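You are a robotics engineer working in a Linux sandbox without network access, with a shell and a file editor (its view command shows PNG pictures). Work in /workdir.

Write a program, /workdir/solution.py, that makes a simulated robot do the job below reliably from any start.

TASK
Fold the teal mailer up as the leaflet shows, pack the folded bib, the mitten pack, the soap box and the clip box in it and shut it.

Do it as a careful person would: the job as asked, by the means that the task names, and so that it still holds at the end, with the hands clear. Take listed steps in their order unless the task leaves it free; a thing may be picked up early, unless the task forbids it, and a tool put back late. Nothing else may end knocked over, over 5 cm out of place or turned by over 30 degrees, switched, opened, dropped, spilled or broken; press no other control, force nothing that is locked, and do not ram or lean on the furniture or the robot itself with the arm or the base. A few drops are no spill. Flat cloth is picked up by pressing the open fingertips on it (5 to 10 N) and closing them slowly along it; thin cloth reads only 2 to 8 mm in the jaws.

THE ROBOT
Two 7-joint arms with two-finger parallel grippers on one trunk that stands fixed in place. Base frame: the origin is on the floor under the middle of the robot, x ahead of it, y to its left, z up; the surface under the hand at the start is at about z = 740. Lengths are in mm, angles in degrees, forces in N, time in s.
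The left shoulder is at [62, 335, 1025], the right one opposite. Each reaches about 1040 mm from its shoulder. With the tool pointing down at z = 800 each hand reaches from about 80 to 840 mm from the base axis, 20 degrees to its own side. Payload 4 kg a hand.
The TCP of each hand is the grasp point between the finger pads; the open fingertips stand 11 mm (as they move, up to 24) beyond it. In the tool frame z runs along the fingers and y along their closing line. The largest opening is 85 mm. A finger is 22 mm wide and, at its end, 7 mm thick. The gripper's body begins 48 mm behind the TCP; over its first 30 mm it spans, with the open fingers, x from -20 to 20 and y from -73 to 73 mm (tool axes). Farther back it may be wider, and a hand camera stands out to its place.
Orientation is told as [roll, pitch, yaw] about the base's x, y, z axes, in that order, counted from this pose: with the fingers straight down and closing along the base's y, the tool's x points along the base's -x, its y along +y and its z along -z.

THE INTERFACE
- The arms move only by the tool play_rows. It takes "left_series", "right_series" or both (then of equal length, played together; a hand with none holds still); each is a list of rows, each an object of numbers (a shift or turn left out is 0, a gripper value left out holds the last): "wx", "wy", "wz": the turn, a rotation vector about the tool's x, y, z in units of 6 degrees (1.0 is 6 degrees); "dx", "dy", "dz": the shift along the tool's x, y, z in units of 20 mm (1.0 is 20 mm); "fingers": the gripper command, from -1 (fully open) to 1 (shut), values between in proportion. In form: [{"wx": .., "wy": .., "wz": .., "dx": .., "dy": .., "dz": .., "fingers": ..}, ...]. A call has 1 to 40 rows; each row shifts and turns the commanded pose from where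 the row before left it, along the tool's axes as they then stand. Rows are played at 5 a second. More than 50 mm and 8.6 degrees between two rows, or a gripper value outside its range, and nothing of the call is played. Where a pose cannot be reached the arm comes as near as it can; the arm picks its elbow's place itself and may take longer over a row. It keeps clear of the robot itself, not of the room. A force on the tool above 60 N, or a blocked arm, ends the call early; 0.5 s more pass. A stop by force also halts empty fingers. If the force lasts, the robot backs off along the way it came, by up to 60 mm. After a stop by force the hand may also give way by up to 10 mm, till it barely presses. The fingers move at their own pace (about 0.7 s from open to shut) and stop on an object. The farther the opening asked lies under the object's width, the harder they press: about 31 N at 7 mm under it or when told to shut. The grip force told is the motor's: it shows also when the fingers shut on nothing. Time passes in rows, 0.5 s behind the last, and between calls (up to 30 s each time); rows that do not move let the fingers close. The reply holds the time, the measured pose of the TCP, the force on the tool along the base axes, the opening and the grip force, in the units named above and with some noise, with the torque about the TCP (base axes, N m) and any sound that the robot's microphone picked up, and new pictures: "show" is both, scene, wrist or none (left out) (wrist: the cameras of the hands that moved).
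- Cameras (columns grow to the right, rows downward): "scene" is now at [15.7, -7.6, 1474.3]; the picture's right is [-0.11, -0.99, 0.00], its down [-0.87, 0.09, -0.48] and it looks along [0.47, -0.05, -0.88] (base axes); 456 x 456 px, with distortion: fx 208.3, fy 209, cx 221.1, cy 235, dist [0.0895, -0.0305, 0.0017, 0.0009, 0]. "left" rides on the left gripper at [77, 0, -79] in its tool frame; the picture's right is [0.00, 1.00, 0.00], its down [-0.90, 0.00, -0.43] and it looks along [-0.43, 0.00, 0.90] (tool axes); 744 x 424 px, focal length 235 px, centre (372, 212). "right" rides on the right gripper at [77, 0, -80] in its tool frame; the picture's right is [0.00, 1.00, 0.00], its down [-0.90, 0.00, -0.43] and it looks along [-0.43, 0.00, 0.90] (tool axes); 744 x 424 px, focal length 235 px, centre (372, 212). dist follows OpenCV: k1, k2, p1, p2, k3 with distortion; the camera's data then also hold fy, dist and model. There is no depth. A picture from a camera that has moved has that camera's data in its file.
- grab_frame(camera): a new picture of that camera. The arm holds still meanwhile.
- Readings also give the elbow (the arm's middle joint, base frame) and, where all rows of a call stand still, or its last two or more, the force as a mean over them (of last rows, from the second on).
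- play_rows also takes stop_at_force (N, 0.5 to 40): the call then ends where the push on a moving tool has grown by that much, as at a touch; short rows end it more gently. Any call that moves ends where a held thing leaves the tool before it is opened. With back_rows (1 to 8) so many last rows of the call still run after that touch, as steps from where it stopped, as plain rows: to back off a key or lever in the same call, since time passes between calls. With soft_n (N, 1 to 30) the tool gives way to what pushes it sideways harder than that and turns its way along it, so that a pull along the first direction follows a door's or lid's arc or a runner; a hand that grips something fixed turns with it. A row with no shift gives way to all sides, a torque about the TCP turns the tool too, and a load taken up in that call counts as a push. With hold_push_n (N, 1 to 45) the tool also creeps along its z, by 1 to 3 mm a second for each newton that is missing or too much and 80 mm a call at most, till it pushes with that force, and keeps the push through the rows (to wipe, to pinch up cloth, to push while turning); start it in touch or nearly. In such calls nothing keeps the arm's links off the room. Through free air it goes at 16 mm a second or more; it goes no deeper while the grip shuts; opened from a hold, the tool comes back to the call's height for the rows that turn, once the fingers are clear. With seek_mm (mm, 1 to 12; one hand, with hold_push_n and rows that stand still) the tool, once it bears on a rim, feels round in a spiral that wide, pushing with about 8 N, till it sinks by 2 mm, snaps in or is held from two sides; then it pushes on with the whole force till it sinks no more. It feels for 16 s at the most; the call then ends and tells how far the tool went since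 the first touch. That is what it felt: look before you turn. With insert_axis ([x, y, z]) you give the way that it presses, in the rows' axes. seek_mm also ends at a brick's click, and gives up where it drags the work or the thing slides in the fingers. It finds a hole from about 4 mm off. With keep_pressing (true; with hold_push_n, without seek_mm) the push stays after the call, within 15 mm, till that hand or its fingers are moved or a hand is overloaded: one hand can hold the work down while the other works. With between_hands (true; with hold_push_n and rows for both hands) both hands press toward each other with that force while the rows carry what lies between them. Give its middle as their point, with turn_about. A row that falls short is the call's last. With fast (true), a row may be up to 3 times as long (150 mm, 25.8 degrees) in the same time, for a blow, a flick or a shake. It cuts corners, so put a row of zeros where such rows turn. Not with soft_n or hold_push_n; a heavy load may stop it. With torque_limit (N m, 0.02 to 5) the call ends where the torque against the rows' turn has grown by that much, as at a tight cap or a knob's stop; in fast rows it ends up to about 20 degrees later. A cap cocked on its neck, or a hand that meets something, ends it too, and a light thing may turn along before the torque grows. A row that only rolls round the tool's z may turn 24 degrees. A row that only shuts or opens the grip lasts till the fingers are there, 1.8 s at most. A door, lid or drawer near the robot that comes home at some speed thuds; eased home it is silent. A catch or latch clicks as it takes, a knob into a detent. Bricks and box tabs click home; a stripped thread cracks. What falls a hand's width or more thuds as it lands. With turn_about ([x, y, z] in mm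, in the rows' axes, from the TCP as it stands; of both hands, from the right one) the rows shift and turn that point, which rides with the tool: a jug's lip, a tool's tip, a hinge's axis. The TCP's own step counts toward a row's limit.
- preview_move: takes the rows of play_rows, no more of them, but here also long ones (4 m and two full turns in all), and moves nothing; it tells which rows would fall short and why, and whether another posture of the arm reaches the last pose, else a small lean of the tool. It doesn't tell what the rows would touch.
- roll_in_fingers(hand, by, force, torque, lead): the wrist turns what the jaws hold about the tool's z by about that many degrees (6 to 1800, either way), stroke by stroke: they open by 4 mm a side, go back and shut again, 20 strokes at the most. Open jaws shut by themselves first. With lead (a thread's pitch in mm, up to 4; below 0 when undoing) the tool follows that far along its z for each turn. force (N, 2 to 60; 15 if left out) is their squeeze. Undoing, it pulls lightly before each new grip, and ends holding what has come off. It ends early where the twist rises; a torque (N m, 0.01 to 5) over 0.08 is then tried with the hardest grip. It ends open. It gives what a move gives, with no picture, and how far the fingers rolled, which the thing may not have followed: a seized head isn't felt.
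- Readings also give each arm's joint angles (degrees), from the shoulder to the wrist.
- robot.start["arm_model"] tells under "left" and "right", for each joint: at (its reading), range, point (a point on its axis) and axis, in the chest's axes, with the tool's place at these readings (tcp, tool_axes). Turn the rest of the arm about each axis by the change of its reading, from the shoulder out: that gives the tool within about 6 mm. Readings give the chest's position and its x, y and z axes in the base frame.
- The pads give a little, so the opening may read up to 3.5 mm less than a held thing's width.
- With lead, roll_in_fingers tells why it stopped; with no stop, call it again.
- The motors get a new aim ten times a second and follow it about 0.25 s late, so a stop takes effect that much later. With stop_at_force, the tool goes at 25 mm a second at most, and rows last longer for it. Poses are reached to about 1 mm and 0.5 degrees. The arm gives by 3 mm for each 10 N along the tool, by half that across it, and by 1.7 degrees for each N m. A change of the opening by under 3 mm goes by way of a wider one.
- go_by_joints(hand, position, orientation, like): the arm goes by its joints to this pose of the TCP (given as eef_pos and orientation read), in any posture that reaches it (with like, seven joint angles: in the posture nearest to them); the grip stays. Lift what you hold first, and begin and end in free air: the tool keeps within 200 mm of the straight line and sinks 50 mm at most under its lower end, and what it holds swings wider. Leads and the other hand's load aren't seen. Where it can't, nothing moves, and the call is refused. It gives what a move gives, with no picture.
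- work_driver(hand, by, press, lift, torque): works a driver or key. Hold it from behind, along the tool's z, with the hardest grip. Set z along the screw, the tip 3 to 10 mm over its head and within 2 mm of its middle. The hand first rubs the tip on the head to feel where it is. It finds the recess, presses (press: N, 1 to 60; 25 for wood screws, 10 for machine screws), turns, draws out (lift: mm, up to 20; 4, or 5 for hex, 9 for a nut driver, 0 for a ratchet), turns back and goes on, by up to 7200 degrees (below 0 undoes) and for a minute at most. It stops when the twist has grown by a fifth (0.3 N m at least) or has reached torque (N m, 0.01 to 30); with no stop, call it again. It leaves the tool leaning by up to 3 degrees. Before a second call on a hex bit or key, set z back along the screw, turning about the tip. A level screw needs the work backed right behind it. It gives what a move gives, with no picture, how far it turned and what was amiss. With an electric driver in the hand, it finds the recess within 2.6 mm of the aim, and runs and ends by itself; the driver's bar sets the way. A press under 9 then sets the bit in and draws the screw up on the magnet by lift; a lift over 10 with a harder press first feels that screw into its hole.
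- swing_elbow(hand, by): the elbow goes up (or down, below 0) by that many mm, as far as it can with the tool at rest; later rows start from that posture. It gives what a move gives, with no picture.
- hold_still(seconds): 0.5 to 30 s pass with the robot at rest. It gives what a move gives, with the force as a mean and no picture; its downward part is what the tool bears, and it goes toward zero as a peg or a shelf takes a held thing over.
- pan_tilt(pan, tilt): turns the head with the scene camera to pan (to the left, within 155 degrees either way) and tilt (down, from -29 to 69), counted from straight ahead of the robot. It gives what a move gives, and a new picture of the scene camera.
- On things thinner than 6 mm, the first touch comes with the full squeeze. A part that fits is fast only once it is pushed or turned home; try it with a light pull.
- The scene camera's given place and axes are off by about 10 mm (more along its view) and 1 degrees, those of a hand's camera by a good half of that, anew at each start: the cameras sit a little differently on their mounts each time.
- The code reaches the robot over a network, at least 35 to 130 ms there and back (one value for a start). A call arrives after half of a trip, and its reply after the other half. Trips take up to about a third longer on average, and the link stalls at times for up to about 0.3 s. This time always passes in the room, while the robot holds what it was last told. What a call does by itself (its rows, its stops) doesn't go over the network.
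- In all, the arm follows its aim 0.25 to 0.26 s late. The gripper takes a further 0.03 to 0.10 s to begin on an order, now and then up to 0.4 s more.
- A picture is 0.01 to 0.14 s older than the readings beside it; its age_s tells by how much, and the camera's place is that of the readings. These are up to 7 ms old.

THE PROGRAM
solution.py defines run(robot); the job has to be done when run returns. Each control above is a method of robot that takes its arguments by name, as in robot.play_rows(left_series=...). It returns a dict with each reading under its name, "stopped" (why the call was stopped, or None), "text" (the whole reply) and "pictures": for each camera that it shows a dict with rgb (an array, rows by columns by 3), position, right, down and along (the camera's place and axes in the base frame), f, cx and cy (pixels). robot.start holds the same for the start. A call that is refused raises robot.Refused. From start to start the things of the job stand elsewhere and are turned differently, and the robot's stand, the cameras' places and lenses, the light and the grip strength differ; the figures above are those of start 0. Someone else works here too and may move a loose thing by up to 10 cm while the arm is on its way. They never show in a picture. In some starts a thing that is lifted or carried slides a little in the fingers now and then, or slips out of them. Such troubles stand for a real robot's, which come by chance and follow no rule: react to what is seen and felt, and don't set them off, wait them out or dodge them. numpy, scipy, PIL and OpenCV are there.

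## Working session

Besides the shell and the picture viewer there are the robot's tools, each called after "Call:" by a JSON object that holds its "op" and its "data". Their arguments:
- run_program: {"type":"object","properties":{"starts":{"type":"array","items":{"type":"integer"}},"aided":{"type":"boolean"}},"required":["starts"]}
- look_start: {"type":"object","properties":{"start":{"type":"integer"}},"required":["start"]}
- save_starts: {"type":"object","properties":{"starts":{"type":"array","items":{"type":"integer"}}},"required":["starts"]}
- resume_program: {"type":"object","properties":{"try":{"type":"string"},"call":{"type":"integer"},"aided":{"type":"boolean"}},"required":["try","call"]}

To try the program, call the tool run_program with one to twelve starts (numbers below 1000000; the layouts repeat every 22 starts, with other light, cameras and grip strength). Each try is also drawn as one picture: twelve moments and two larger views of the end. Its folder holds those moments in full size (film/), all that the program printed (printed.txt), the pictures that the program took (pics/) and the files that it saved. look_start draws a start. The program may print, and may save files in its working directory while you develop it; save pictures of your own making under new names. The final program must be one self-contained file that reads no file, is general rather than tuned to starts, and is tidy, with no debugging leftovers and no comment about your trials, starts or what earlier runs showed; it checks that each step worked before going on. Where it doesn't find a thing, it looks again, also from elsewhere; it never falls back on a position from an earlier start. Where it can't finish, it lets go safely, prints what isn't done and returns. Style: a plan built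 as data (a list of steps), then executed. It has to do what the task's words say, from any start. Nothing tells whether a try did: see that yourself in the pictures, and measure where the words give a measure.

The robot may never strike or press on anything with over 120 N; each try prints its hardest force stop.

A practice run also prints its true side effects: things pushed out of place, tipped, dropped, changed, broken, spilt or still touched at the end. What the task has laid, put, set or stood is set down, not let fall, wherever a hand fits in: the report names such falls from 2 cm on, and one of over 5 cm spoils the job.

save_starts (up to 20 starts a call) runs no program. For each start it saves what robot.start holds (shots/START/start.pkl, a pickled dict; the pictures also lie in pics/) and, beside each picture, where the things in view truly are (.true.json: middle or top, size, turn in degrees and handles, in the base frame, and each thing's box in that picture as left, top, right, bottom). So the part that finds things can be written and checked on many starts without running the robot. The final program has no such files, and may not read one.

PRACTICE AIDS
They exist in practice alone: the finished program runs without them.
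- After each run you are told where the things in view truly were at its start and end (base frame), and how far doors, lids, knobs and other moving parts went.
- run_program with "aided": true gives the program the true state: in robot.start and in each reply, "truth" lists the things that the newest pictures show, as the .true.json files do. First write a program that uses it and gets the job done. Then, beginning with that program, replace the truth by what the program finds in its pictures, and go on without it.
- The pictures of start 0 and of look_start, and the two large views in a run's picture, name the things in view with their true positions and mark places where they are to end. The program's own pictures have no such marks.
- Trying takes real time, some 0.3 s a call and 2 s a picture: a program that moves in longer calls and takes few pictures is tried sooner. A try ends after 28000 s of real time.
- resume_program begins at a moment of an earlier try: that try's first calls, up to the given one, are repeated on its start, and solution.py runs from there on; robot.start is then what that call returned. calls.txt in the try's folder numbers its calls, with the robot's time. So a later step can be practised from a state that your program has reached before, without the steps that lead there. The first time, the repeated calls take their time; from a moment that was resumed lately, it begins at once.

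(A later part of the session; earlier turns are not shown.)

Call:
{"op": "run_program", "data": {"starts": [0], "aided": true}}

```text
start 0: the program ran to its end; ended at 21 s after 11 calls; force stops 0; side effects: none; picture: runs/003_start0/film.png
truly, at the start (base frame, mm): teal mailer middle [590.0, -63.0, 741.0], turned -107.0 degrees; folded bib middle [553.0, 210.0, 748.0], turned -49.0 degrees; teal mailer inside top [594.0, -64.0, 743.0], turned -107.0 degrees; mitten pack middle [537.0, 321.0, 748.0], turned 35.0 degrees; soap box middle [542.0, -471.0, 749.0], turned 72.0 degrees; clip box middle [746.0, -412.0, 748.0], turned 40.0 degrees; teal mailer right inner wall middle [530.0, -258.0, 741.0], turned to 0.0 degrees (shut 90.0, open 0.0); teal mailer right wall top middle [540.0, -225.0, 741.0], turned to 0.0 degrees (shut 90.0, open 0.0); teal mailer right outer wall middle [550.0, -192.0, 741.0], turned to -0.0 degrees (shut 90.0, open 0.0); teal mailer right back ear middle [640.0, -211.0, 741.0], turned to 0.0 degrees (shut 90.0, open 0.0); teal mailer right front ear middle [466.0, -157.0, 741.0], turned to -0.0 degrees (shut 90.0, open 0.0); teal mailer left front ear middle [541.0, 85.0, 741.0], turned to -0.0 degrees (shut 90.0, open 0.0); teal mailer front wall middle [503.0, -36.0, 741.0], turned to 0.0 degrees (shut 90.0, open 0.0); teal mailer right lid wing middle [731.0, -227.0, 741.0], turned to 0.0 degrees (shut 90.0, open 0.0); teal mailer left outer wall middle [630.0, 66.0, 741.0], turned to -0.0 degrees (shut 90.0, open 0.0); teal mailer left wall top middle [640.0, 99.0, 741.0], turned to 0.0 degrees (shut 90.0, open 0.0)
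truly, at the end (base frame, mm): teal mailer middle [590.0, -63.0, 741.0], turned -107.0 degrees; folded bib middle [553.0, 210.0, 748.0], turned -49.0 degrees; teal mailer inside top [594.0, -64.0, 743.0], turned -107.0 degrees; mitten pack middle [537.0, 321.0, 748.0], turned 35.0 degrees; soap box middle [542.0, -471.0, 749.0], turned 72.0 degrees; clip box middle [746.0, -412.0, 748.0], turned 40.0 degrees; teal mailer front wall middle [503.0, -36.0, 741.0], turned to 0.0 degrees (shut 90.0, open 0.0); teal mailer right front ear middle [466.0, -157.0, 741.0], turned to -0.0 degrees (shut 90.0, open 0.0); teal mailer right outer wall middle [550.0, -192.0, 741.0], turned to -0.0 degrees (shut 90.0, open 0.0); teal mailer back wall middle [678.0, -90.0, 741.0], turned to -0.0 degrees (shut 90.0, open 0.0); teal mailer left front ear middle [541.0, 85.0, 741.0], turned to -0.0 degrees (shut 90.0, open 0.0); teal mailer left outer wall middle [630.0, 66.0, 741.0], turned to -0.0 degrees (shut 90.0, open 0.0); teal mailer right wall top middle [540.0, -225.0, 741.0], turned to 0.0 degrees (shut 90.0, open 0.0); teal mailer right back ear middle [640.0, -211.0, 741.0], turned to 0.0 degrees (shut 90.0, open 0.0); teal mailer left wall top middle [640.0, 99.0, 741.0], turned to 0.0 degrees (shut 90.0, open 0.0); teal mailer right inner wall middle [530.0, -258.0, 741.0], turned to 0.0 degrees (shut 90.0, open 0.0)
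truly, parts that move: teal mailer right inner wall turns from 90 (shut) to 0 (open) degrees: 0 at the start, 0 to 0 on the way, 0 at the end; teal mailer right wall top turns from 90 (shut) to 0 (open) degrees: 0 at the start, 0 to 0 on the way, 0 at the end; teal mailer right outer wall turns from 90 (shut) to 0 (open) degrees: -0 at the start, -0 to -0 on the way, -0 at the end; teal mailer right back ear turns from 90 (shut) to 0 (open) degrees: 0 at the start, 0 to 0 on the way, 0 at the end; teal mailer right front ear turns from 90 (shut) to 0 (open) degrees: -0 at the start, -0 to -0 on the way, -0 at the end; teal mailer left front ear turns from 90 (shut) to 0 (open) degrees: -0 at the start, -0 to -0 on the way, -0 at the end; teal mailer front wall turns from 90 (shut) to 0 (open) degrees: 0 at the start, 0 to 0 on the way, 0 at the end; teal mailer right lid wing turns from 90 (shut) to 0 (open) degrees: 0 at the start, 0 to 0 on the way, 0 at the end
les: [-4.5, 11.9, -11.0, 89.2, 2.2, 79.1, 173.3]
left_elbow: [144.5, 341.4, 1436.9]
right_eef_pos: [519.5, -351.3, 1000.7]
right_orientation: [0.0, -0.1, 0.0]
right_wrist_force: [-0.1, 0.8, -0.8]
right_torque: [-0.02, -0.01, -0.02]
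right_width: 85.2
right_gripper_force: 0.1
right_joint angles: [-41.1, 39.1, -69.1, 84.9, 36.6, 81.0, 150.7]
right_elbow: [250.1, -505.5, 1354.6]
left joints allow a turn about the tool's z of: [0.0, -360.0]
chest position: [-0.2, -0.0, 1024.6]
chest axes: [[1.0, 0.0001, 0.0], [-0.0001, 1.0, 0.0], [0.0, 0.0, 1.0]]
head pan, tilt: [-6.1, 61.5]
right [640, -60, 950] None [634.1, -77.8, 952.0] [-0.1, 14.2, 0.1]
right [620, -60, 1000] None [633.6, -78.4, 953.2] [-0.1, 14.1, 0.1]
right [700, -100, 1000] None [700.0, -97.9, 996.9] [0.1, -24.7, -0.1]
right [800, -100, 950] None [799.0, -100.4, 953.0] [0.3, -44.9, -0.2]
right [860, -110, 900] None [861.1, -108.6, 898.4] [-0.3, -50.0, 0.1]
right [700, -100, 1000] None [698.4, -100.4, 1000.4] [0.0, -25.3, 0.0]
right [560, -200, 850] None [561.7, -199.5, 850.4] [0.4, 10.0, -16.7]
right [700, -200, 850] None [699.9, -200.3, 848.2] [-0.2, 10.5, -17.3]
right [760, -100, 850] None [717.5, -166.7, 849.0] [-0.3, 9.7, -17.2]
right [540, -60, 850] None [542.1, -62.9, 849.1] [0.0, 9.7, -17.2]
time_s: 20.7
left_eef_pos: [451.0, 298.0, 1068.2]
left_orientation: [-0.1, 0.0, 0.0]
left_wrist_force: [-1.1, 0.0, 0.6]
left_torque: [-0.03, 0.0, -0.01]
left_width: 85.2
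left_gripper_force: 0.1
left_joint angles: [-4.4, 12.0, -11.0, 89.1, 2.3, 79.1, 173.1]
left_elbow: [144.5, 341.4, 1436.9]
right_eef_pos: [542.1, -62.9, 849.1]
right_orientation: [0.0, 9.7, -17.2]
right_wrist_force: [-0.4, -1.1, 0.1]
right_torque: [0.05, 0.01, 0.01]
right_width: 85.2
right_gripper_force: 0.0
right_joint angles: [9.4, 52.7, -33.2, 69.9, 19.6, 70.3, 122.3]
right_elbow: [386.6, -280.5, 1282.0]
right joints allow a turn about the tool's z of: [340.0, -70.0]
chest position: [-0.2, -0.0, 1024.6]
chest axes: [[1.0, 0.0, 0.0], [0.0, 1.0, 0.0], [0.0, 0.0, 1.0]]
head pan, tilt: [-6.1, 61.5]
dict_keys(['stopped', 'text', 'time_s', 'left_eef_pos', 'left_orientation', 'left_wrist_force', 'left_torque', 'left_width', 'left_gripper_force', 'left_joint angles', 'left_elbow', 'right_eef_pos', 'right_orientation', 'right_wrist_force', 'right_torque', 'right_width', 'right_gripper_force', 'right_joint angles', 'right_elbow', "right joints allow a turn about the tool's z of", 'chest position', 'chest axes', 'head pan, tilt', 'truth', 'pictures'])
```

```bash
cd /workdir && ls -R runs/003_start0 | head -60; cat runs/003_start0/calls.txt; python3 -c "
import json,pickle
for i in range(11,22):
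    d=json.load(open(f'shots/{i}/pics/000_scene.true.json'))
    s=pickle.load(open(f'shots/{i}/start.pkl','rb'))
    print(i, s['left_eef_pos'], s['right_eef_pos'], s['head pan, tilt'], [(t['name'][:6],t['centre'][:2],t['yaw']) for t in d['things'] if 'size' in t and 'centre' in t])
"
```

```text
runs/003_start0:
calls.txt
film
film.png
pics
printed.txt
solution.py

runs/003_start0/film:
00_0s.png
01_0s.png
02_6s.png
03_6s.png
04_6s.png
05_12s.png
06_12s.png
07_18s.png
08_18s.png
09_18s.png
10_21s.png
11_21s.png

runs/003_start0/pics:
000_left.json
000_left.png
000_right.json
000_right.png
000_scene.json
000_scene.png
002_right.json
002_right.png
003_right.json
003_right.png
005_right.json
005_right.png
006_right.json
006_right.png
007_right.json
007_right.png
010_right.json
010_right.png
011_right.json
011_right.png
012_right.json
012_right.png
014_right.json
014_right.png
1 2.0 s play_rows
2 4.6 s play_rows
3 6.0 s play_rows
4 8.1 s play_rows
5 9.4 s play_rows
6 10.8 s play_rows
7 12.4 s play_rows
8 14.9 s play_rows
9 16.4 s play_rows
10 18.5 s play_rows
11 20.7 s play_rows
11 [508.1, 192.5, 987.4] [482.6, -250.1, 1076.0] [0.9, 42.5] [('teal m', [586.0, -6.0], 145.0), ('folded', [577.0, 258.0], 150.0), ('mitten', [724.0, 333.0], 74.0), ('soap b', [554.0, -338.0], 98.0), ('clip b', [642.0, -323.0], 19.0)]
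12 [455.6, 430.6, 1049.4] [376.0, -8.8, 1019.1] [5.7, 50.6] [('teal m', [559.0, 204.0], -146.0), ('folded', [683.0, 436.0], -172.0), ('mitten', [444.0, 435.0], 61.0), ('soap b', [659.0, -159.0], 112.0), ('clip b', [465.0, -91.0], -60.0)]
13 [490.0, 235.2, 1001.1] [437.5, -142.4, 1056.5] [-0.1, 51.6] [('teal m', [498.0, -16.0], -69.0), ('folded', [511.0, 327.0], 178.0), ('mitten', [690.0, 302.0], -34.0), ('soap b', [555.0, -378.0], -69.0), ('clip b', [734.0, -165.0], -105.0)]
14 [533.3, 279.0, 986.7] [445.9, -112.3, 1042.7] [8.1, 49.3] [('teal m', [504.0, 24.0], -97.0), ('folded', [533.0, 453.0], 2.0), ('mitten', [695.0, 351.0], -142.0), ('soap b', [602.0, -296.0], -175.0), ('clip b', [664.0, -234.0], -180.0)]
15 [503.8, 203.4, 1018.4] [419.6, -188.4, 1071.7] [-0.5, 55.3] [('teal m', [599.0, -8.0], -79.0), ('folded', [540.0, 315.0], -66.0), ('mitten', [716.0, 288.0], 34.0), ('soap b', [568.0, -337.0], -130.0), ('clip b', [762.0, -401.0], -69.0)]
16 [444.8, 116.4, 1071.1] [528.0, -338.2, 1003.0] [-5.9, 54.2] [('teal m', [532.0, -49.0], -89.0), ('folded', [453.0, 278.0], 110.0), ('mitten', [686.0, 250.0], 176.0), ('soap b', [661.0, -301.0], -147.0), ('clip b', [617.0, -448.0], -106.0)]
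17 [456.1, 57.1, 1000.4] [498.4, -427.5, 1055.8] [-16.1, 46.3] [('teal m', [583.0, -118.0], -103.0), ('folded', [803.0, 52.0], -162.0), ('mitten', [517.0, 226.0], 28.0), ('soap b', [670.0, -379.0], 116.0), ('clip b', [599.0, -516.0], 79.0)]
18 [534.1, 100.7, 996.8] [504.2, -369.1, 972.1] [-8.7, 55.4] [('teal m', [477.0, -50.0], -118.0), ('folded', [430.0, 190.0], 92.0), ('mitten', [694.0, 98.0], 110.0), ('soap b', [574.0, -369.0], 158.0), ('clip b', [443.0, -357.0], -127.0)]
19 [511.3, 264.3, 973.7] [512.0, -182.7, 1041.8] [0.8, 59.8] [('teal m', [575.0, 16.0], -117.0), ('folded', [603.0, 438.0], 95.0), ('mitten', [714.0, 301.0], 83.0), ('soap b', [506.0, -314.0], -2.0), ('clip b', [581.0, -236.0], -106.0)]
20 [430.1, 162.5, 1078.8] [484.5, -246.2, 1052.9] [0.0, 53.1] [('teal m', [562.0, -1.0], -89.0), ('folded', [711.0, 230.0], -142.0), ('mitten', [543.0, 352.0], -77.0), ('soap b', [512.0, -411.0], 149.0), ('clip b', [699.0, -221.0], 49.0)]
21 [536.5, 86.9, 992.7] [512.7, -361.5, 996.3] [-7.0, 56.1] [('teal m', [506.0, -135.0], -82.0), ('folded', [402.0, 174.0], -82.0), ('mitten', [562.0, 287.0], 49.0), ('soap b', [472.0, -468.0], -4.0), ('clip b', [672.0, -353.0], -4.0)]
```

```bash
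cd /workdir && python3 -c "
from PIL import Image
a=Image.open('runs/003_start0/pics/006_right.png').rotate(180); b=Image.open('runs/003_start0/pics/007_right.png').rotate(180)
W=Image.new('RGB',(744,848)); W.paste(a,(0,0)); W.paste(b,(0,424)); W.resize((1488,1696),Image.LANCZOS).save('pics/a.png')
"
```

```text
(no output)
```

View /workdir/pics/a.png

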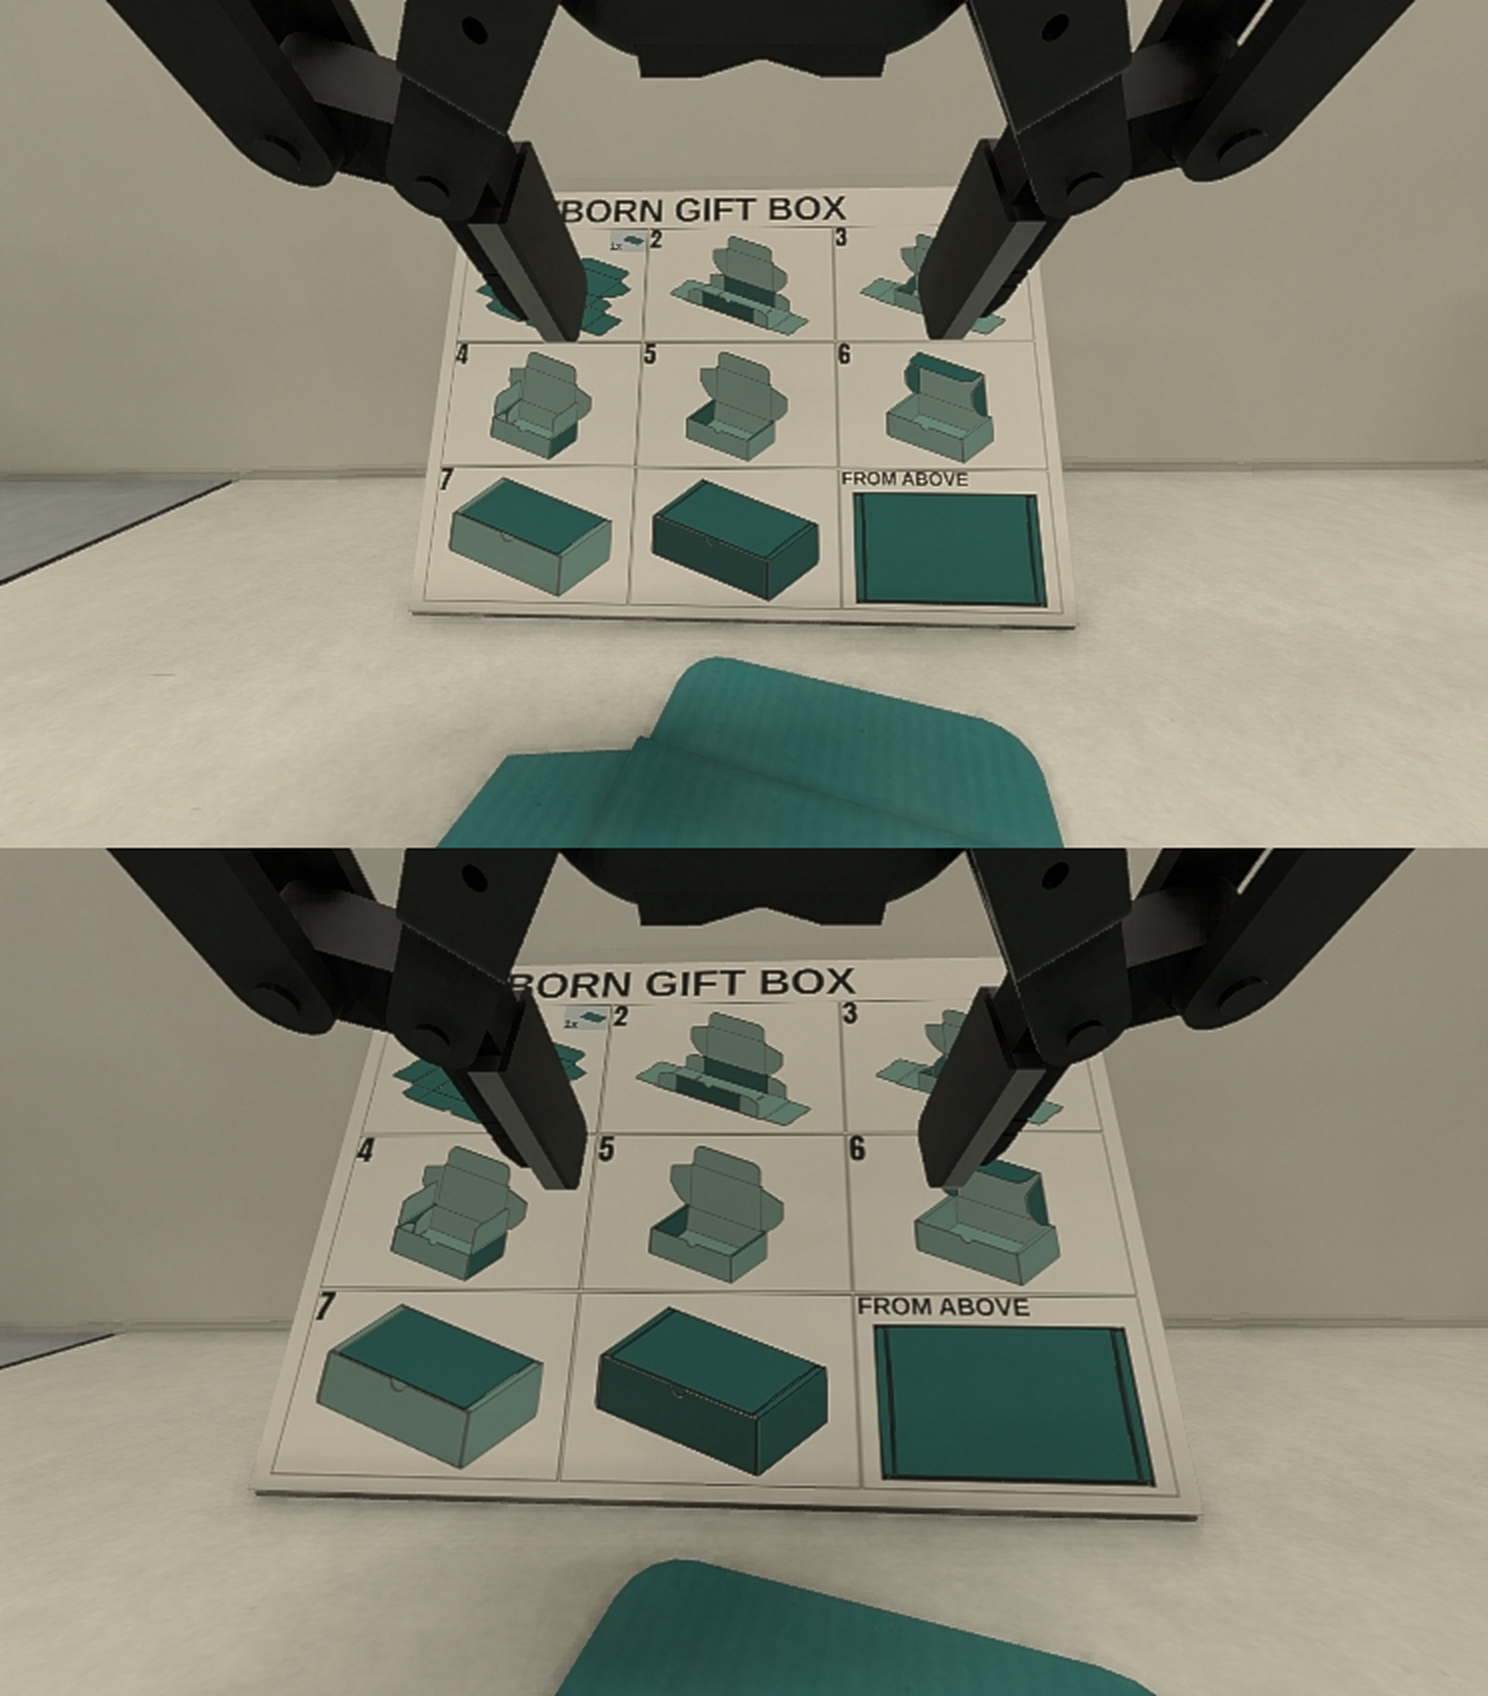

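```bash
cd /workdir && cat > dev/ortho.py <<'EOF'
import json, numpy as np, cv2
from PIL import Image
def load(p):
    c=json.load(open(p.replace('.png','.json')))
    c={k:(np.array(v) if isinstance(v,list) else v) for k,v in c.items()}
    c['rgb']=np.array(Image.open(p).convert('RGB')); return c
def project(c,P):
    d=P-c['position']; z=d@c['along']; x=d@c['right']/z; y=d@c['down']/z
    if 'dist' in c:
        k1,k2,p1,p2,k3=c['dist']; r2=x*x+y*y; g=1+k1*r2+k2*r2**2+k3*r2**3
        x,y=x*g+2*p1*x*y+p2*(r2+2*x*x), y*g+p1*(r2+2*y*y)+2*p2*x*y
    u=c['f']*x+c['cx']; v=c.get('fy',c['f'])*y+c['cy']
    u=np.where(z>0,u,-1e4)
    return u,v
def ortho(c,org,yaw,ur,vr,s,z=743):
    # box frame: u to the right, v to the back; image up = +v
    a=np.radians(yaw); U=np.array([np.cos(a),np.sin(a),0]); V=np.array([-np.sin(a),np.cos(a),0])
    us=np.arange(ur[0],ur[1],1/s); vs=np.arange(vr[1],vr[0],-1/s)
    P=np.array([org[0],org[1],z])+us[None,:,None]*U+vs[:,None,None]*V
    x,y=project(c,P)
    return cv2.remap(c['rgb'],x.astype('f4'),y.astype('f4'),cv2.INTER_CUBIC)
def grid(im,ur,vr,s,step=20):
    im=im.copy()
    for u in range(int(np.ceil(ur[0]/step))*step,ur[1],step):
        for v in range(int(np.ceil(vr[0]/step))*step,vr[1],step):
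            cv2.circle(im,(int((u-ur[0])*s),int((vr[1]-v)*s)),1,(255,0,0),-1)
        cv2.putText(im,str(u),(int((u-ur[0])*s)-12,12),0,.35,(255,0,0))
    for v in range(int(np.ceil(vr[0]/step))*step,vr[1],step):
        cv2.putText(im,str(v),(0,int((vr[1]-v)*s)+4),0,.35,(255,0,0))
    return im
EOF
python3 -c "
import sys; sys.path.insert(0,'dev')
from ortho import *
ur=(-260,260); vr=(-140,330)
c=load('runs/003_start0/pics/002_right.png')
Image.fromarray(grid(ortho(c,(590,-63),-107,ur,vr,2.5),ur,vr,2.5)).save('pics/a.png')
ims=[Image.open(f'runs/003_start0/pics/{n}_right.png').rotate(180) for n in ['010','011','012','014']]
W=Image.new('RGB',(1488,848))
for i,m in enumerate(ims): W.paste(m,((i%2)*744,(i//2)*424))
W.save('pics/b.png')
"
```

```text
(no output)
```

View /workdir/pics/a.png

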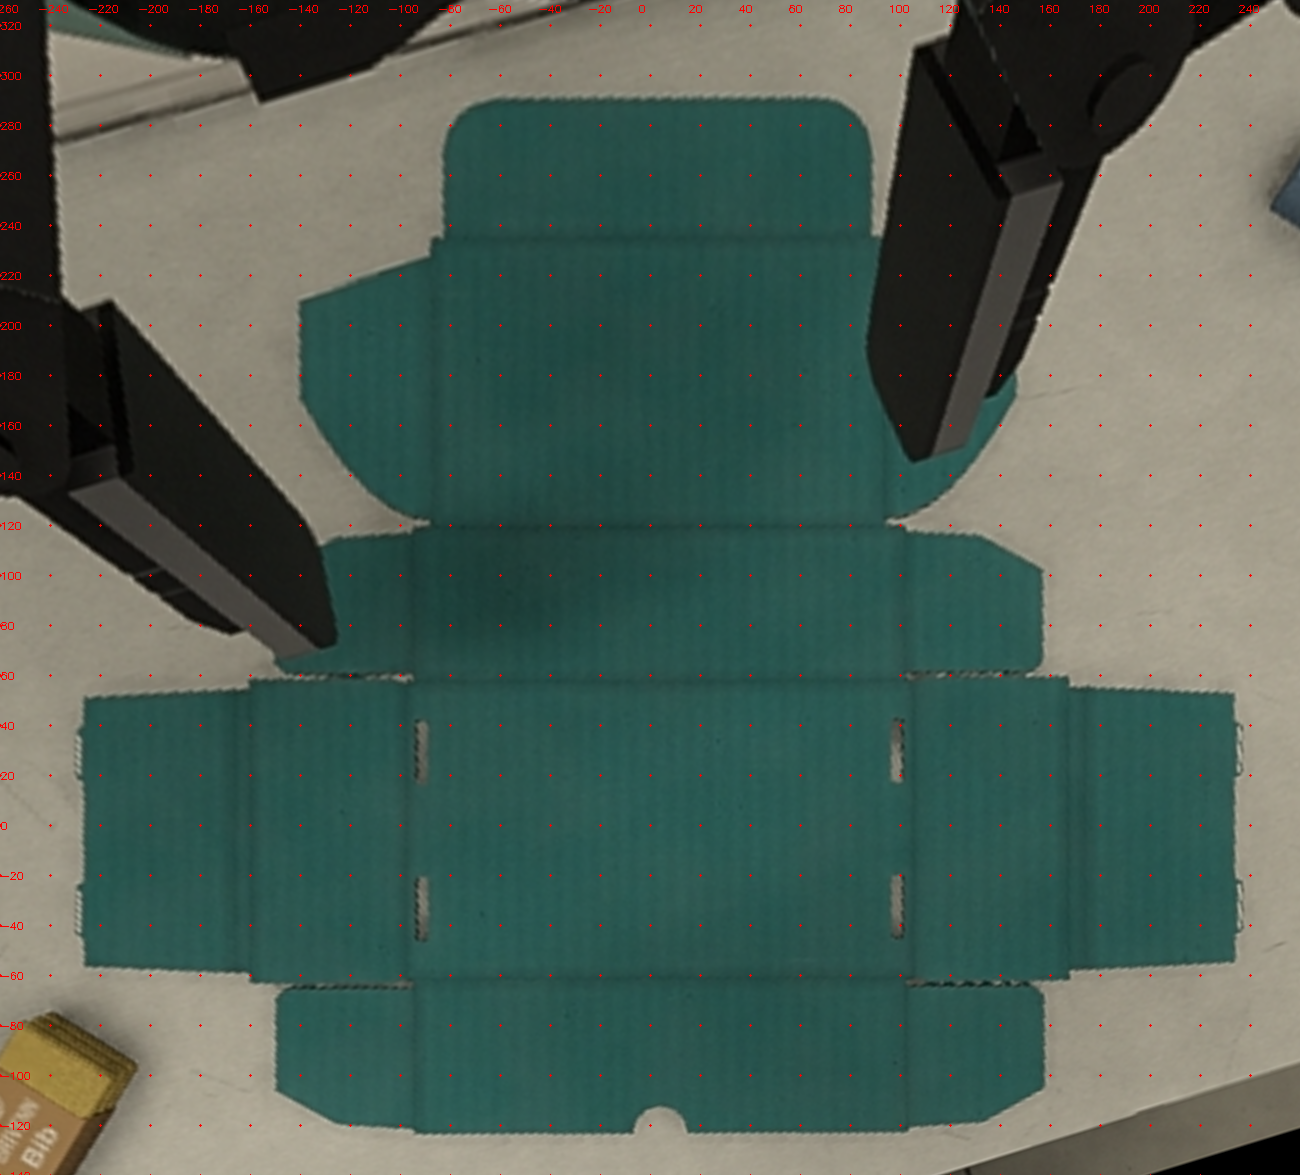

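View /workdir/pics/b.png

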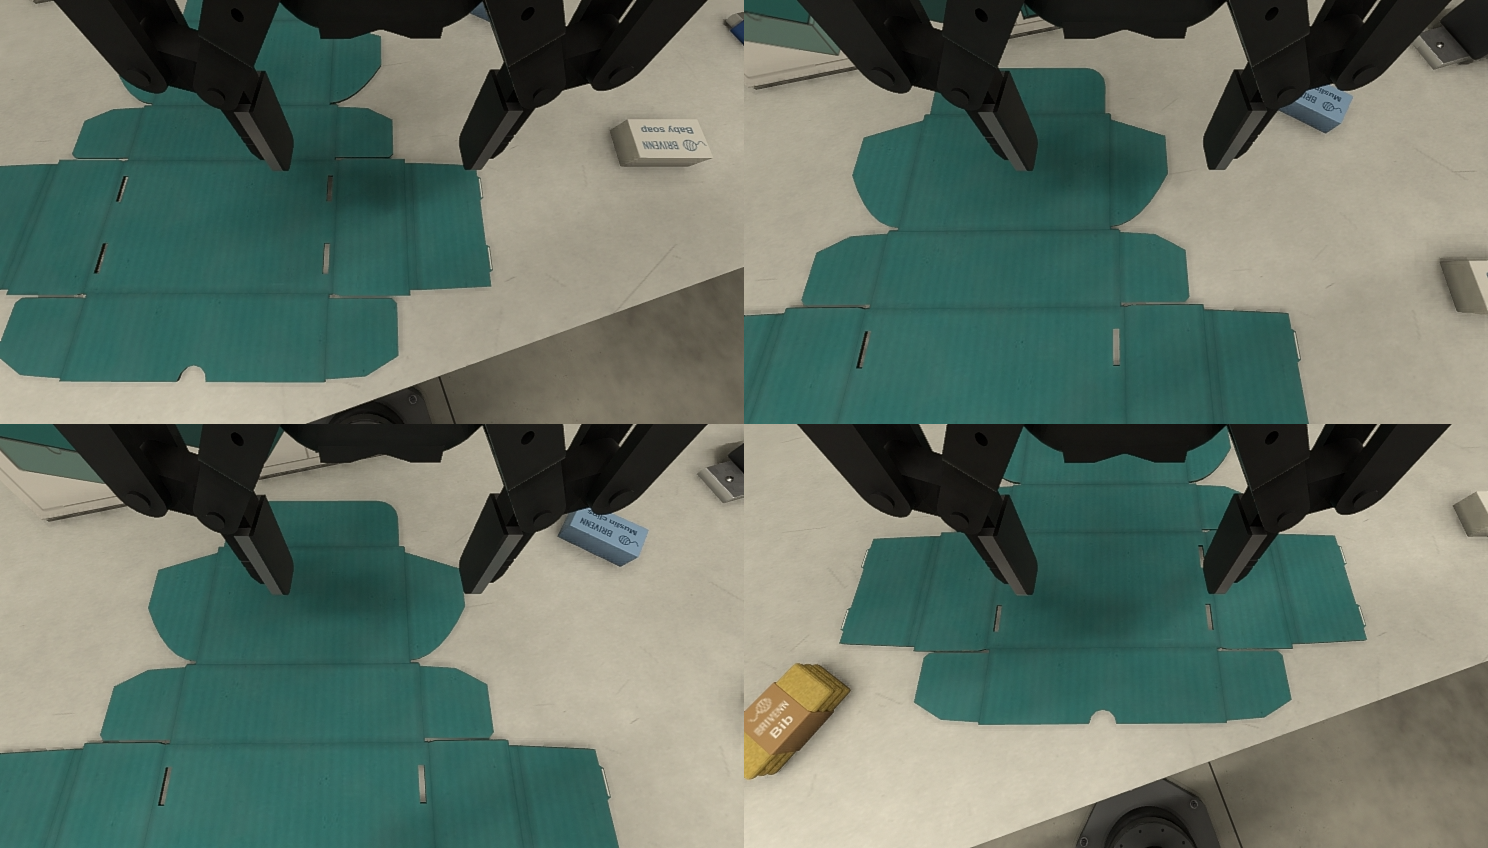

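```bash
cd /workdir && python3 -c "
import sys; sys.path.insert(0,'dev')
from ortho import *
import pickle
ims=[]
for i in range(22):
    c=load(f'shots/{i}/pics/000_scene.png')
    im=ortho(c,(0,0),-90,(-600,750),(150,1100),0.27,740)
    im=np.ascontiguousarray(im); cv2.putText(im,str(i),(5,20),0,.7,(255,0,0),2)
    cv2.circle(im,(int(600*.27),int(600*.27)),3,(255,0,0),-1)
    ims.append(im)
ims+= [ims[0]*0]*3
W=np.vstack([np.hstack(ims[k*5:k*5+5]) for k in range(5)])
Image.fromarray(W).save('pics/a.png')
"
```

```text
(no output)
```

View /workdir/pics/a.png

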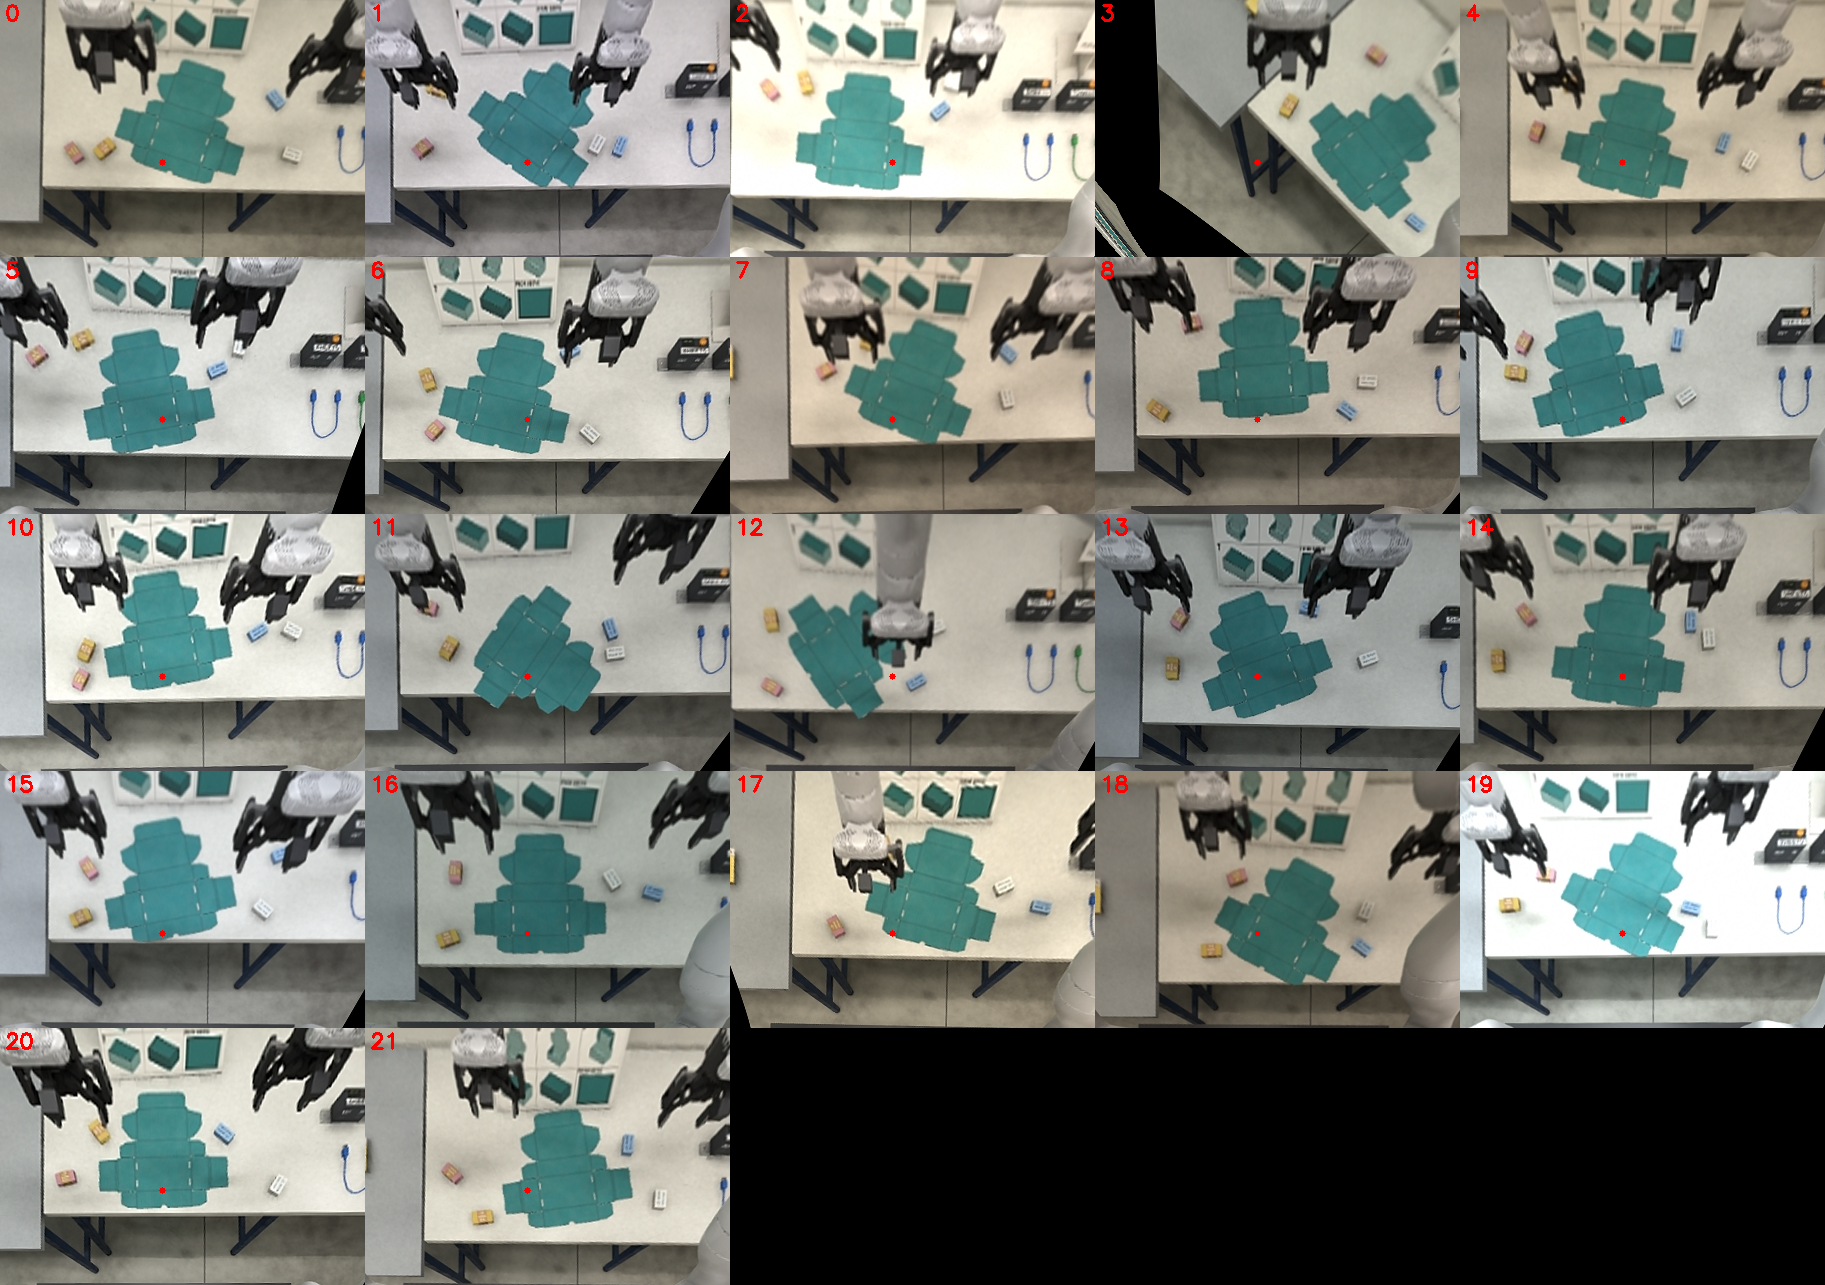

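```bash
cd /workdir && cat > dev/lib.py <<'EOF'
import numpy as np, pickle, re
from scipy.spatial.transform import Rotation as Rot
R0 = np.diag([-1.0, 1.0, -1.0])
HANDS=('left','right')
def unit(v):
    v=np.asarray(v,float); return v/np.linalg.norm(v)
def tip_len(w):
    return 11+np.sqrt(57.5**2-(37-(85.4-w)/2)**2)-44
def frame(z, x):
    """tool axes: z along fingers, x (camera side) as near to x as can be"""
    z=unit(z); x=np.asarray(x,float); x=unit(x-z*(x@z))
    return np.column_stack([x,np.cross(z,x),z])
def lean(az, tilt, cam):
    """hand body leans toward azimuth az by tilt; camera toward azimuth cam (before leaning)"""
    a=np.radians(az); c=np.radians(cam)
    R=frame([0,0,-1],[np.cos(c),np.sin(c),0])
    return Rot.from_rotvec(np.radians(tilt)*np.array([-np.sin(a),np.cos(a),0])).as_matrix()@R
class Bot:
    def __init__(s, robot):
        s.robot=robot; s.r=robot.start
        s.cmd={h:s.meas(h) for h in HANDS}
        s.w={h:(s.r[h+'_width'] if s.r[h+'_width']>2 else 0) for h in HANDS}
        s.O=np.array([0,0,740.]); s.B=np.eye(3); s.n=0; s.log=True
    def meas(s,h):
        r=s.r
        return np.array(r[h+'_eef_pos'], float), Rot.from_euler('xyz', r[h+'_orientation'], degrees=True).as_matrix() @ R0
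    def setbox(s,x,y,yaw):
        s.O=np.array([x,y,740.]); s.B=Rot.from_euler('z',yaw,degrees=True).as_matrix()
    def truthbox(s):
        for t in s.r['truth']:
            if t['name']=='teal mailer': s.setbox(t['centre'][0],t['centre'][1],t['yaw'])
    def tip(s,h):
        p,R=s.meas(h)
        return s.B.T@(p+R[:,2]*tip_len(max(0,s.r[h+'_width']))-s.O)
    def force(s,h): return s.B.T@np.array(s.r[h+'_wrist_force'])
    def rows(s,h,wps):
        """wps: (tip in box frame, R in box frame or None, width or None, speed mm/row)"""
        p,R=s.cmd[h]; w=s.w[h]; out=[]
        for wp in wps:
            wp=list(wp)+[None]*(4-len(wp))
            t,S,w2,sp=wp
            S=R if S is None else s.B@S
            w2=w if w2 is None else w2
            sp=sp or 30
            t0=p+R[:,2]*tip_len(w)
            t1=t0 if t is None else s.O+s.B@np.array(t,float)
            rv=Rot.from_matrix(R.T@S).as_rotvec()
            n=int(max(1,np.ceil(np.linalg.norm(t1-t0)/sp-1e-6),np.ceil(np.degrees(np.linalg.norm(rv))/8), np.ceil(abs(w2-w)/25)))
            Ra=R; wa=w
            for i in range(1,n+1):
                Ri=Ra@Rot.from_rotvec(rv*i/n).as_matrix(); wi=wa+(w2-wa)*i/n
                pi=t0+(t1-t0)*i/n-Ri[:,2]*tip_len(wi)
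                out.append((pi,Ri,wi)); p,R,w=pi,Ri,wi
        return out
    def go(s,left=None,right=None,tag='',**kw):
        ser={h:s.rows(h,w) for h,w in (('left',left),('right',right)) if w}
        n=max(len(v) for v in ser.values())
        for h in ser: ser[h]+= [ser[h][-1]]*(n-len(ser[h]))
        show=kw.pop('show','none')
        for k in range(0,n,40):
            args={}
            for h in ser:
                p,R=s.cmd[h]; rows=[]
                for (q,S,w) in ser[h][k:k+40]:
                    d=R.T@(q-p)/20; a=np.degrees(Rot.from_matrix(R.T@S).as_rotvec())/6
                    row=dict(dx=d[0],dy=d[1],dz=d[2],wx=a[0],wy=a[1],wz=a[2])
                    if w!=s.w[h]: row['fingers']=float(np.clip(1-2*w/85,-1,1))
                    rows.append(row); p,R=q,S; s.w[h]=w
                s.cmd[h]=(p,R); args[h+'_series']=rows
            s.r=s.robot.play_rows(**args,show=(show if k+40>=n else 'none'),**kw); s.n+=1
            if s.r['stopped']:
                for h in ser: s.cmd[h]=s.meas(h)
                break
        for h in ser:
            p,R=s.meas(h); q,S=s.cmd[h]
            e=s.B.T@(p-q); ea=np.degrees(np.linalg.norm(Rot.from_matrix(R.T@S).as_rotvec()))
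            if s.log: print(f"{s.n} {tag} {h[0]} tip{np.round(s.tip(h),1)} e{np.round(e,1)} {ea:.1f} F{np.round(s.force(h),1)} w{s.r[h+'_width']}", (s.r['stopped'] or '')[:90], s.extra())
            if np.linalg.norm(e)>12 or ea>4 or 'hold_push_n' in kw or 'soft_n' in kw: s.cmd[h]=(p,R)
        return s.r
    def extra(s):
        return ' | '.join(l for l in s.r['text'].split('\n') if not re.match(r'(left_|right_|time_s|chest|head|left joints|right joints)',l))[:200]
    def see(s,cam='scene',tag=''):
        s.r=s.robot.grab_frame(camera=cam); s.n+=1
        s.angles(tag)
    def angles(s,tag=''):
        ab=lambda n:''.join(w[0] for w in n.split()[2:]).upper()
        T=s.r.get('truth',[])
        m=[t for t in T if t['name']=='teal mailer']
        print('   ',s.n,tag,(m[0]['centre'],m[0]['yaw'],m[0]['tilt']) if m else '',' '.join(f"{ab(t['name'])}={t['now']:.0f}" for t in sorted(T,key=lambda t:t['name']) if 'now' in t))
np.set_printoptions(suppress=True)
EOF
cat > dev/mk.sh <<'EOF'
#!/bin/bash
cat /workdir/dev/lib.py - > /workdir/solution.py
EOF
chmod +x dev/mk.sh; dev/mk.sh <<'EOF'
def run(robot):
    b=Bot(robot); b.truthbox(); b.angles()
    L=lean(180,30,-90+0)
    L=lean(180,30,180)
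    Rr=lean(-90,0,-90)
    b.go(left=[((-60,-10,120),L,0)], right=[((70,-135,100),Rr,0)])
    b.go(left=[((-60,-10,20),)], right=[((70,-135,20),)])
    b.go(left=[(None,)]*3, right=[(None,)]*3)
    b.go(right=[((70,-135,-10),None,None,2)],stop_at_force=3)
    b.go(right=[(None,)]*3)
    t=b.tip('right')
    for dz in (0,-1,-2,-3,-3,0,2,4):
        b.go(right=[((70,-135,t[2]+dz),)]*3)
    b.go(left=[((-60,-10,-10),None,None,2)],stop_at_force=10)
    b.go(left=[(None,)]*3,show='both')
    print(b.r['text'])
EOF
```

```text
(no output)
```

Call:
{"op": "run_program", "data": {"starts": [20], "aided": true}}

```text
start 20: the program ran to its end; ended at 43 s after 16 calls; force stops 0; side effects: gift mailer is still touched; picture: runs/004_start20/film.png
truly, at the start (base frame, mm): teal mailer middle [562.0, -1.0, 741.0], turned -89.0 degrees; folded bib middle [711.0, 230.0, 748.0], turned -142.0 degrees; teal mailer inside top [566.0, -1.0, 743.0], turned -89.0 degrees; mitten pack middle [543.0, 352.0, 748.0], turned -77.0 degrees; soap box middle [512.0, -411.0, 749.0], turned 149.0 degrees; clip box middle [699.0, -221.0, 748.0], turned 49.0 degrees; teal mailer right inner wall middle [567.0, -205.0, 741.0], turned to 0.0 degrees (shut 90.0, open 0.0); teal mailer right wall top middle [566.0, -171.0, 741.0], turned to 0.0 degrees (shut 90.0, open 0.0); teal mailer right front ear middle [474.0, -130.0, 741.0], turned to -0.0 degrees (shut 90.0, open 0.0); teal mailer right outer wall middle [565.0, -136.0, 741.0], turned to -0.0 degrees (shut 90.0, open 0.0); teal mailer left front ear middle [468.0, 124.0, 741.0], turned to -0.0 degrees (shut 90.0, open 0.0); teal mailer left wall top middle [557.0, 169.0, 741.0], turned to 0.0 degrees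 (shut 90.0, open 0.0); teal mailer left outer wall middle [558.0, 134.0, 741.0], turned to -0.0 degrees (shut 90.0, open 0.0); teal mailer left inner wall middle [556.0, 203.0, 741.0], turned to 0.0 degrees (shut 90.0, open 0.0); teal mailer right back ear middle [656.0, -125.0, 741.0], turned to 0.0 degrees (shut 90.0, open 0.0); teal mailer front wall middle [470.0, -3.0, 741.0], turned to 0.0 degrees (shut 90.0, open 0.0)
truly, at the end (base frame, mm): teal mailer middle [562.0, -1.0, 741.0], turned -89.0 degrees; teal mailer inside top [566.0, -1.0, 743.0], turned -89.0 degrees; mitten pack middle [543.0, 352.0, 748.0], turned -77.0 degrees; soap box middle [512.0, -411.0, 749.0], turned 149.0 degrees; clip box middle [699.0, -221.0, 748.0], turned 49.0 degrees; teal mailer left outer wall middle [558.0, 134.0, 742.0], turned to 0.0 degrees (shut 90.0, open 0.0); teal mailer right front ear middle [474.0, -130.0, 742.0], turned to -0.0 degrees (shut 90.0, open 0.0); teal mailer front wall middle [470.0, -3.0, 742.0], turned to 0.0 degrees (shut 90.0, open 0.0); teal mailer left wall top middle [557.0, 169.0, 742.0], turned to -0.0 degrees (shut 90.0, open 0.0); teal mailer left front ear middle [468.0, 124.0, 742.0], turned to 0.0 degrees (shut 90.0, open 0.0); teal mailer left back ear middle [649.0, 129.0, 742.0], turned to 0.0 degrees (shut 90.0, open 0.0); teal mailer left inner wall middle [557.0, 203.0, 742.0], turned to -0.0 degrees (shut 90.0, open 0.0); teal mailer back wall middle [654.0, 2.0, 741.0], turned to -0.0 degrees (shut 90.0, open 0.0); teal mailer right outer wall middle [565.0, -136.0, 742.0], turned to 0.0 degrees (shut 90.0, open 0.0); teal mailer right wall top middle [566.0, -170.0, 742.0], turned to -0.0 degrees (shut 90.0, open 0.0);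 teal mailer right inner wall middle [567.0, -205.0, 742.0], turned to -0.0 degrees (shut 90.0, open 0.0)
truly, parts that move: teal mailer right inner wall turns from 90 (shut) to 0 (open) degrees: 0 at the start, 0 to 0 on the way, -0 at the end; teal mailer right wall top turns from 90 (shut) to 0 (open) degrees: 0 at the start, 0 to 0 on the way, -0 at the end; teal mailer right front ear turns from 90 (shut) to 0 (open) degrees: -0 at the start, -0 to -0 on the way, -0 at the end; teal mailer right outer wall turns from 90 (shut) to 0 (open) degrees: -0 at the start, -0 to -0 on the way, 0 at the end; teal mailer left front ear turns from 90 (shut) to 0 (open) degrees: -0 at the start, -0 to -0 on the way, 0 at the end; teal mailer left wall top turns from 90 (shut) to 0 (open) degrees: 0 at the start, 0 to 0 on the way, -0 at the end; teal mailer left outer wall turns from 90 (shut) to 0 (open) degrees: -0 at the start, -0 to -0 on the way, 0 at the end; teal mailer left inner wall turns from 90 (shut) to 0 (open) degrees: 0 at the start, 0 to 0 on the way, -0 at the end
e arm can: row 1 (row 1: joint 7 at its end (1 is at the shoulder); short by 17.0 mm and 0.0 degrees)
3  l tip[-77.2 -27.6 142.9] e[0.  0.  0.1] 0.1 F[ 0.6  0.8 -0.2] w7.1  
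3  r tip[  69.3 -135.2   73.3] e[ 0.2 -0.1 -0.2] 0.1 F[ 0.2 -0.5  0.7] w0.1  
4  r tip[  69.4 -134.9   -0.3] e[0. 0. 0.] 0.0 F[ 0.2 -0.4  1.2] w0.1 stopped in row 39 (right hand): the force on the tool changed by as much as was asked; the stopped in row 39 (right hand): the force on the tool changed by as much as was asked; the commanded pose now lies on the row's line, as far along as the tool got
5  r tip[  69.5 -134.8   -0.3] e[0.1 0.1 0. ] 0.0 F[1.1 0.6 0.2] w0.1  
6  r tip[  70.7 -134.8   -0.3] e[0.7 0.2 0. ] 0.0 F[0.2 0.9 1. ] w0.1  
7  r tip[  70.6 -134.8   -0.4] e[0.6 0.2 0.9] 0.0 F[ 0.3 -0.6  1.7] w0.1  
8  r tip[  70.7 -134.8   -0.4] e[0.6 0.2 1.9] 0.2 F[ 1.  -1.3  5.1] w0.1  
9  r tip[  70.7 -134.8   -0.5] e[0.6 0.2 2.8] 0.2 F[ 0.7 -1.5  7.9] w0.1  
10  r tip[  70.7 -134.8   -0.5] e[0.6 0.2 2.8] 0.2 F[ 2.1 -0.8  6.5] w0.1  
11  r tip[  70.6 -134.8   -0.4] e[ 0.6  0.2 -0.1] 0.0 F[ 0.3 -0.8  0.2] w0.1  
12  r tip[  70.7 -135.     2.1] e[ 0.7 -0.   0.4] 0.0 F[-0.5 -0.2  0. ] w0.1  
13  r tip[  70.6 -135.     4.2] e[ 0.6 -0.   0.5] 0.0 F[-0.3  0.  -0.4] w0.1  
15  l tip[-75.4 -13.6   7.6] e[0. 0. 0.] 0.0 F[ 0.3 -0.9  2.5] w7.1 stopped in row 38 (left hand): the force on the tool changed by as much as was asked; the  stopped in row 38 (left hand): the force on the tool changed by as much as was asked; the commanded pose now lies on the row's line, as far along as the tool got
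16  l tip[-75.4 -13.7   7.6] e[-0.  -0.1  0. ] 0.1 F[0.7 0.8 2.2] w7.1  
time_s: 43.4
left_eef_pos: [545.2, 84.4, 769.7]
left_orientation: [-4.8, -24.8, -68.6]
left_wrist_force: [0.8, -0.7, 2.2]
left_mean force: [-0.1, -0.51, 2.53]
left_torque: [0.04, -0.01, 0.0]
left_width: 7.1
left_gripper_force: 0.1
left_joint angles: [-23.9, 95.5, -99.0, 98.9, 91.6, 74.6, 175.5]
left_elbow: [436.7, 511.9, 991.3]
right_eef_pos: [428.2, -73.9, 768.4]
right_orientation: [0.1, 0.2, 1.0]
right_wrist_force: [-0.4, 0.6, 0.0]
right_mean force: [-0.06, -0.22, 0.3]
right_torque: [-0.02, -0.03, -0.03]
right_width: 0.1
right_gripper_force: 28.6
right_joint angles: [7.4, 50.5, -43.2, 104.5, 47.7, 45.2, 104.9]
right_elbow: [380.4, -295.7, 1295.6]
left joints allow a turn about the tool's z of: [0.0, -350.0]
chest position: [-0.1, -0.1, 1024.8]
chest axes: [[1.0, 0.0, 0.0], [0.0, 1.0, 0.0], [0.0, 0.0, 1.0]]
head pan, tilt: [0.0, 53.1]
```

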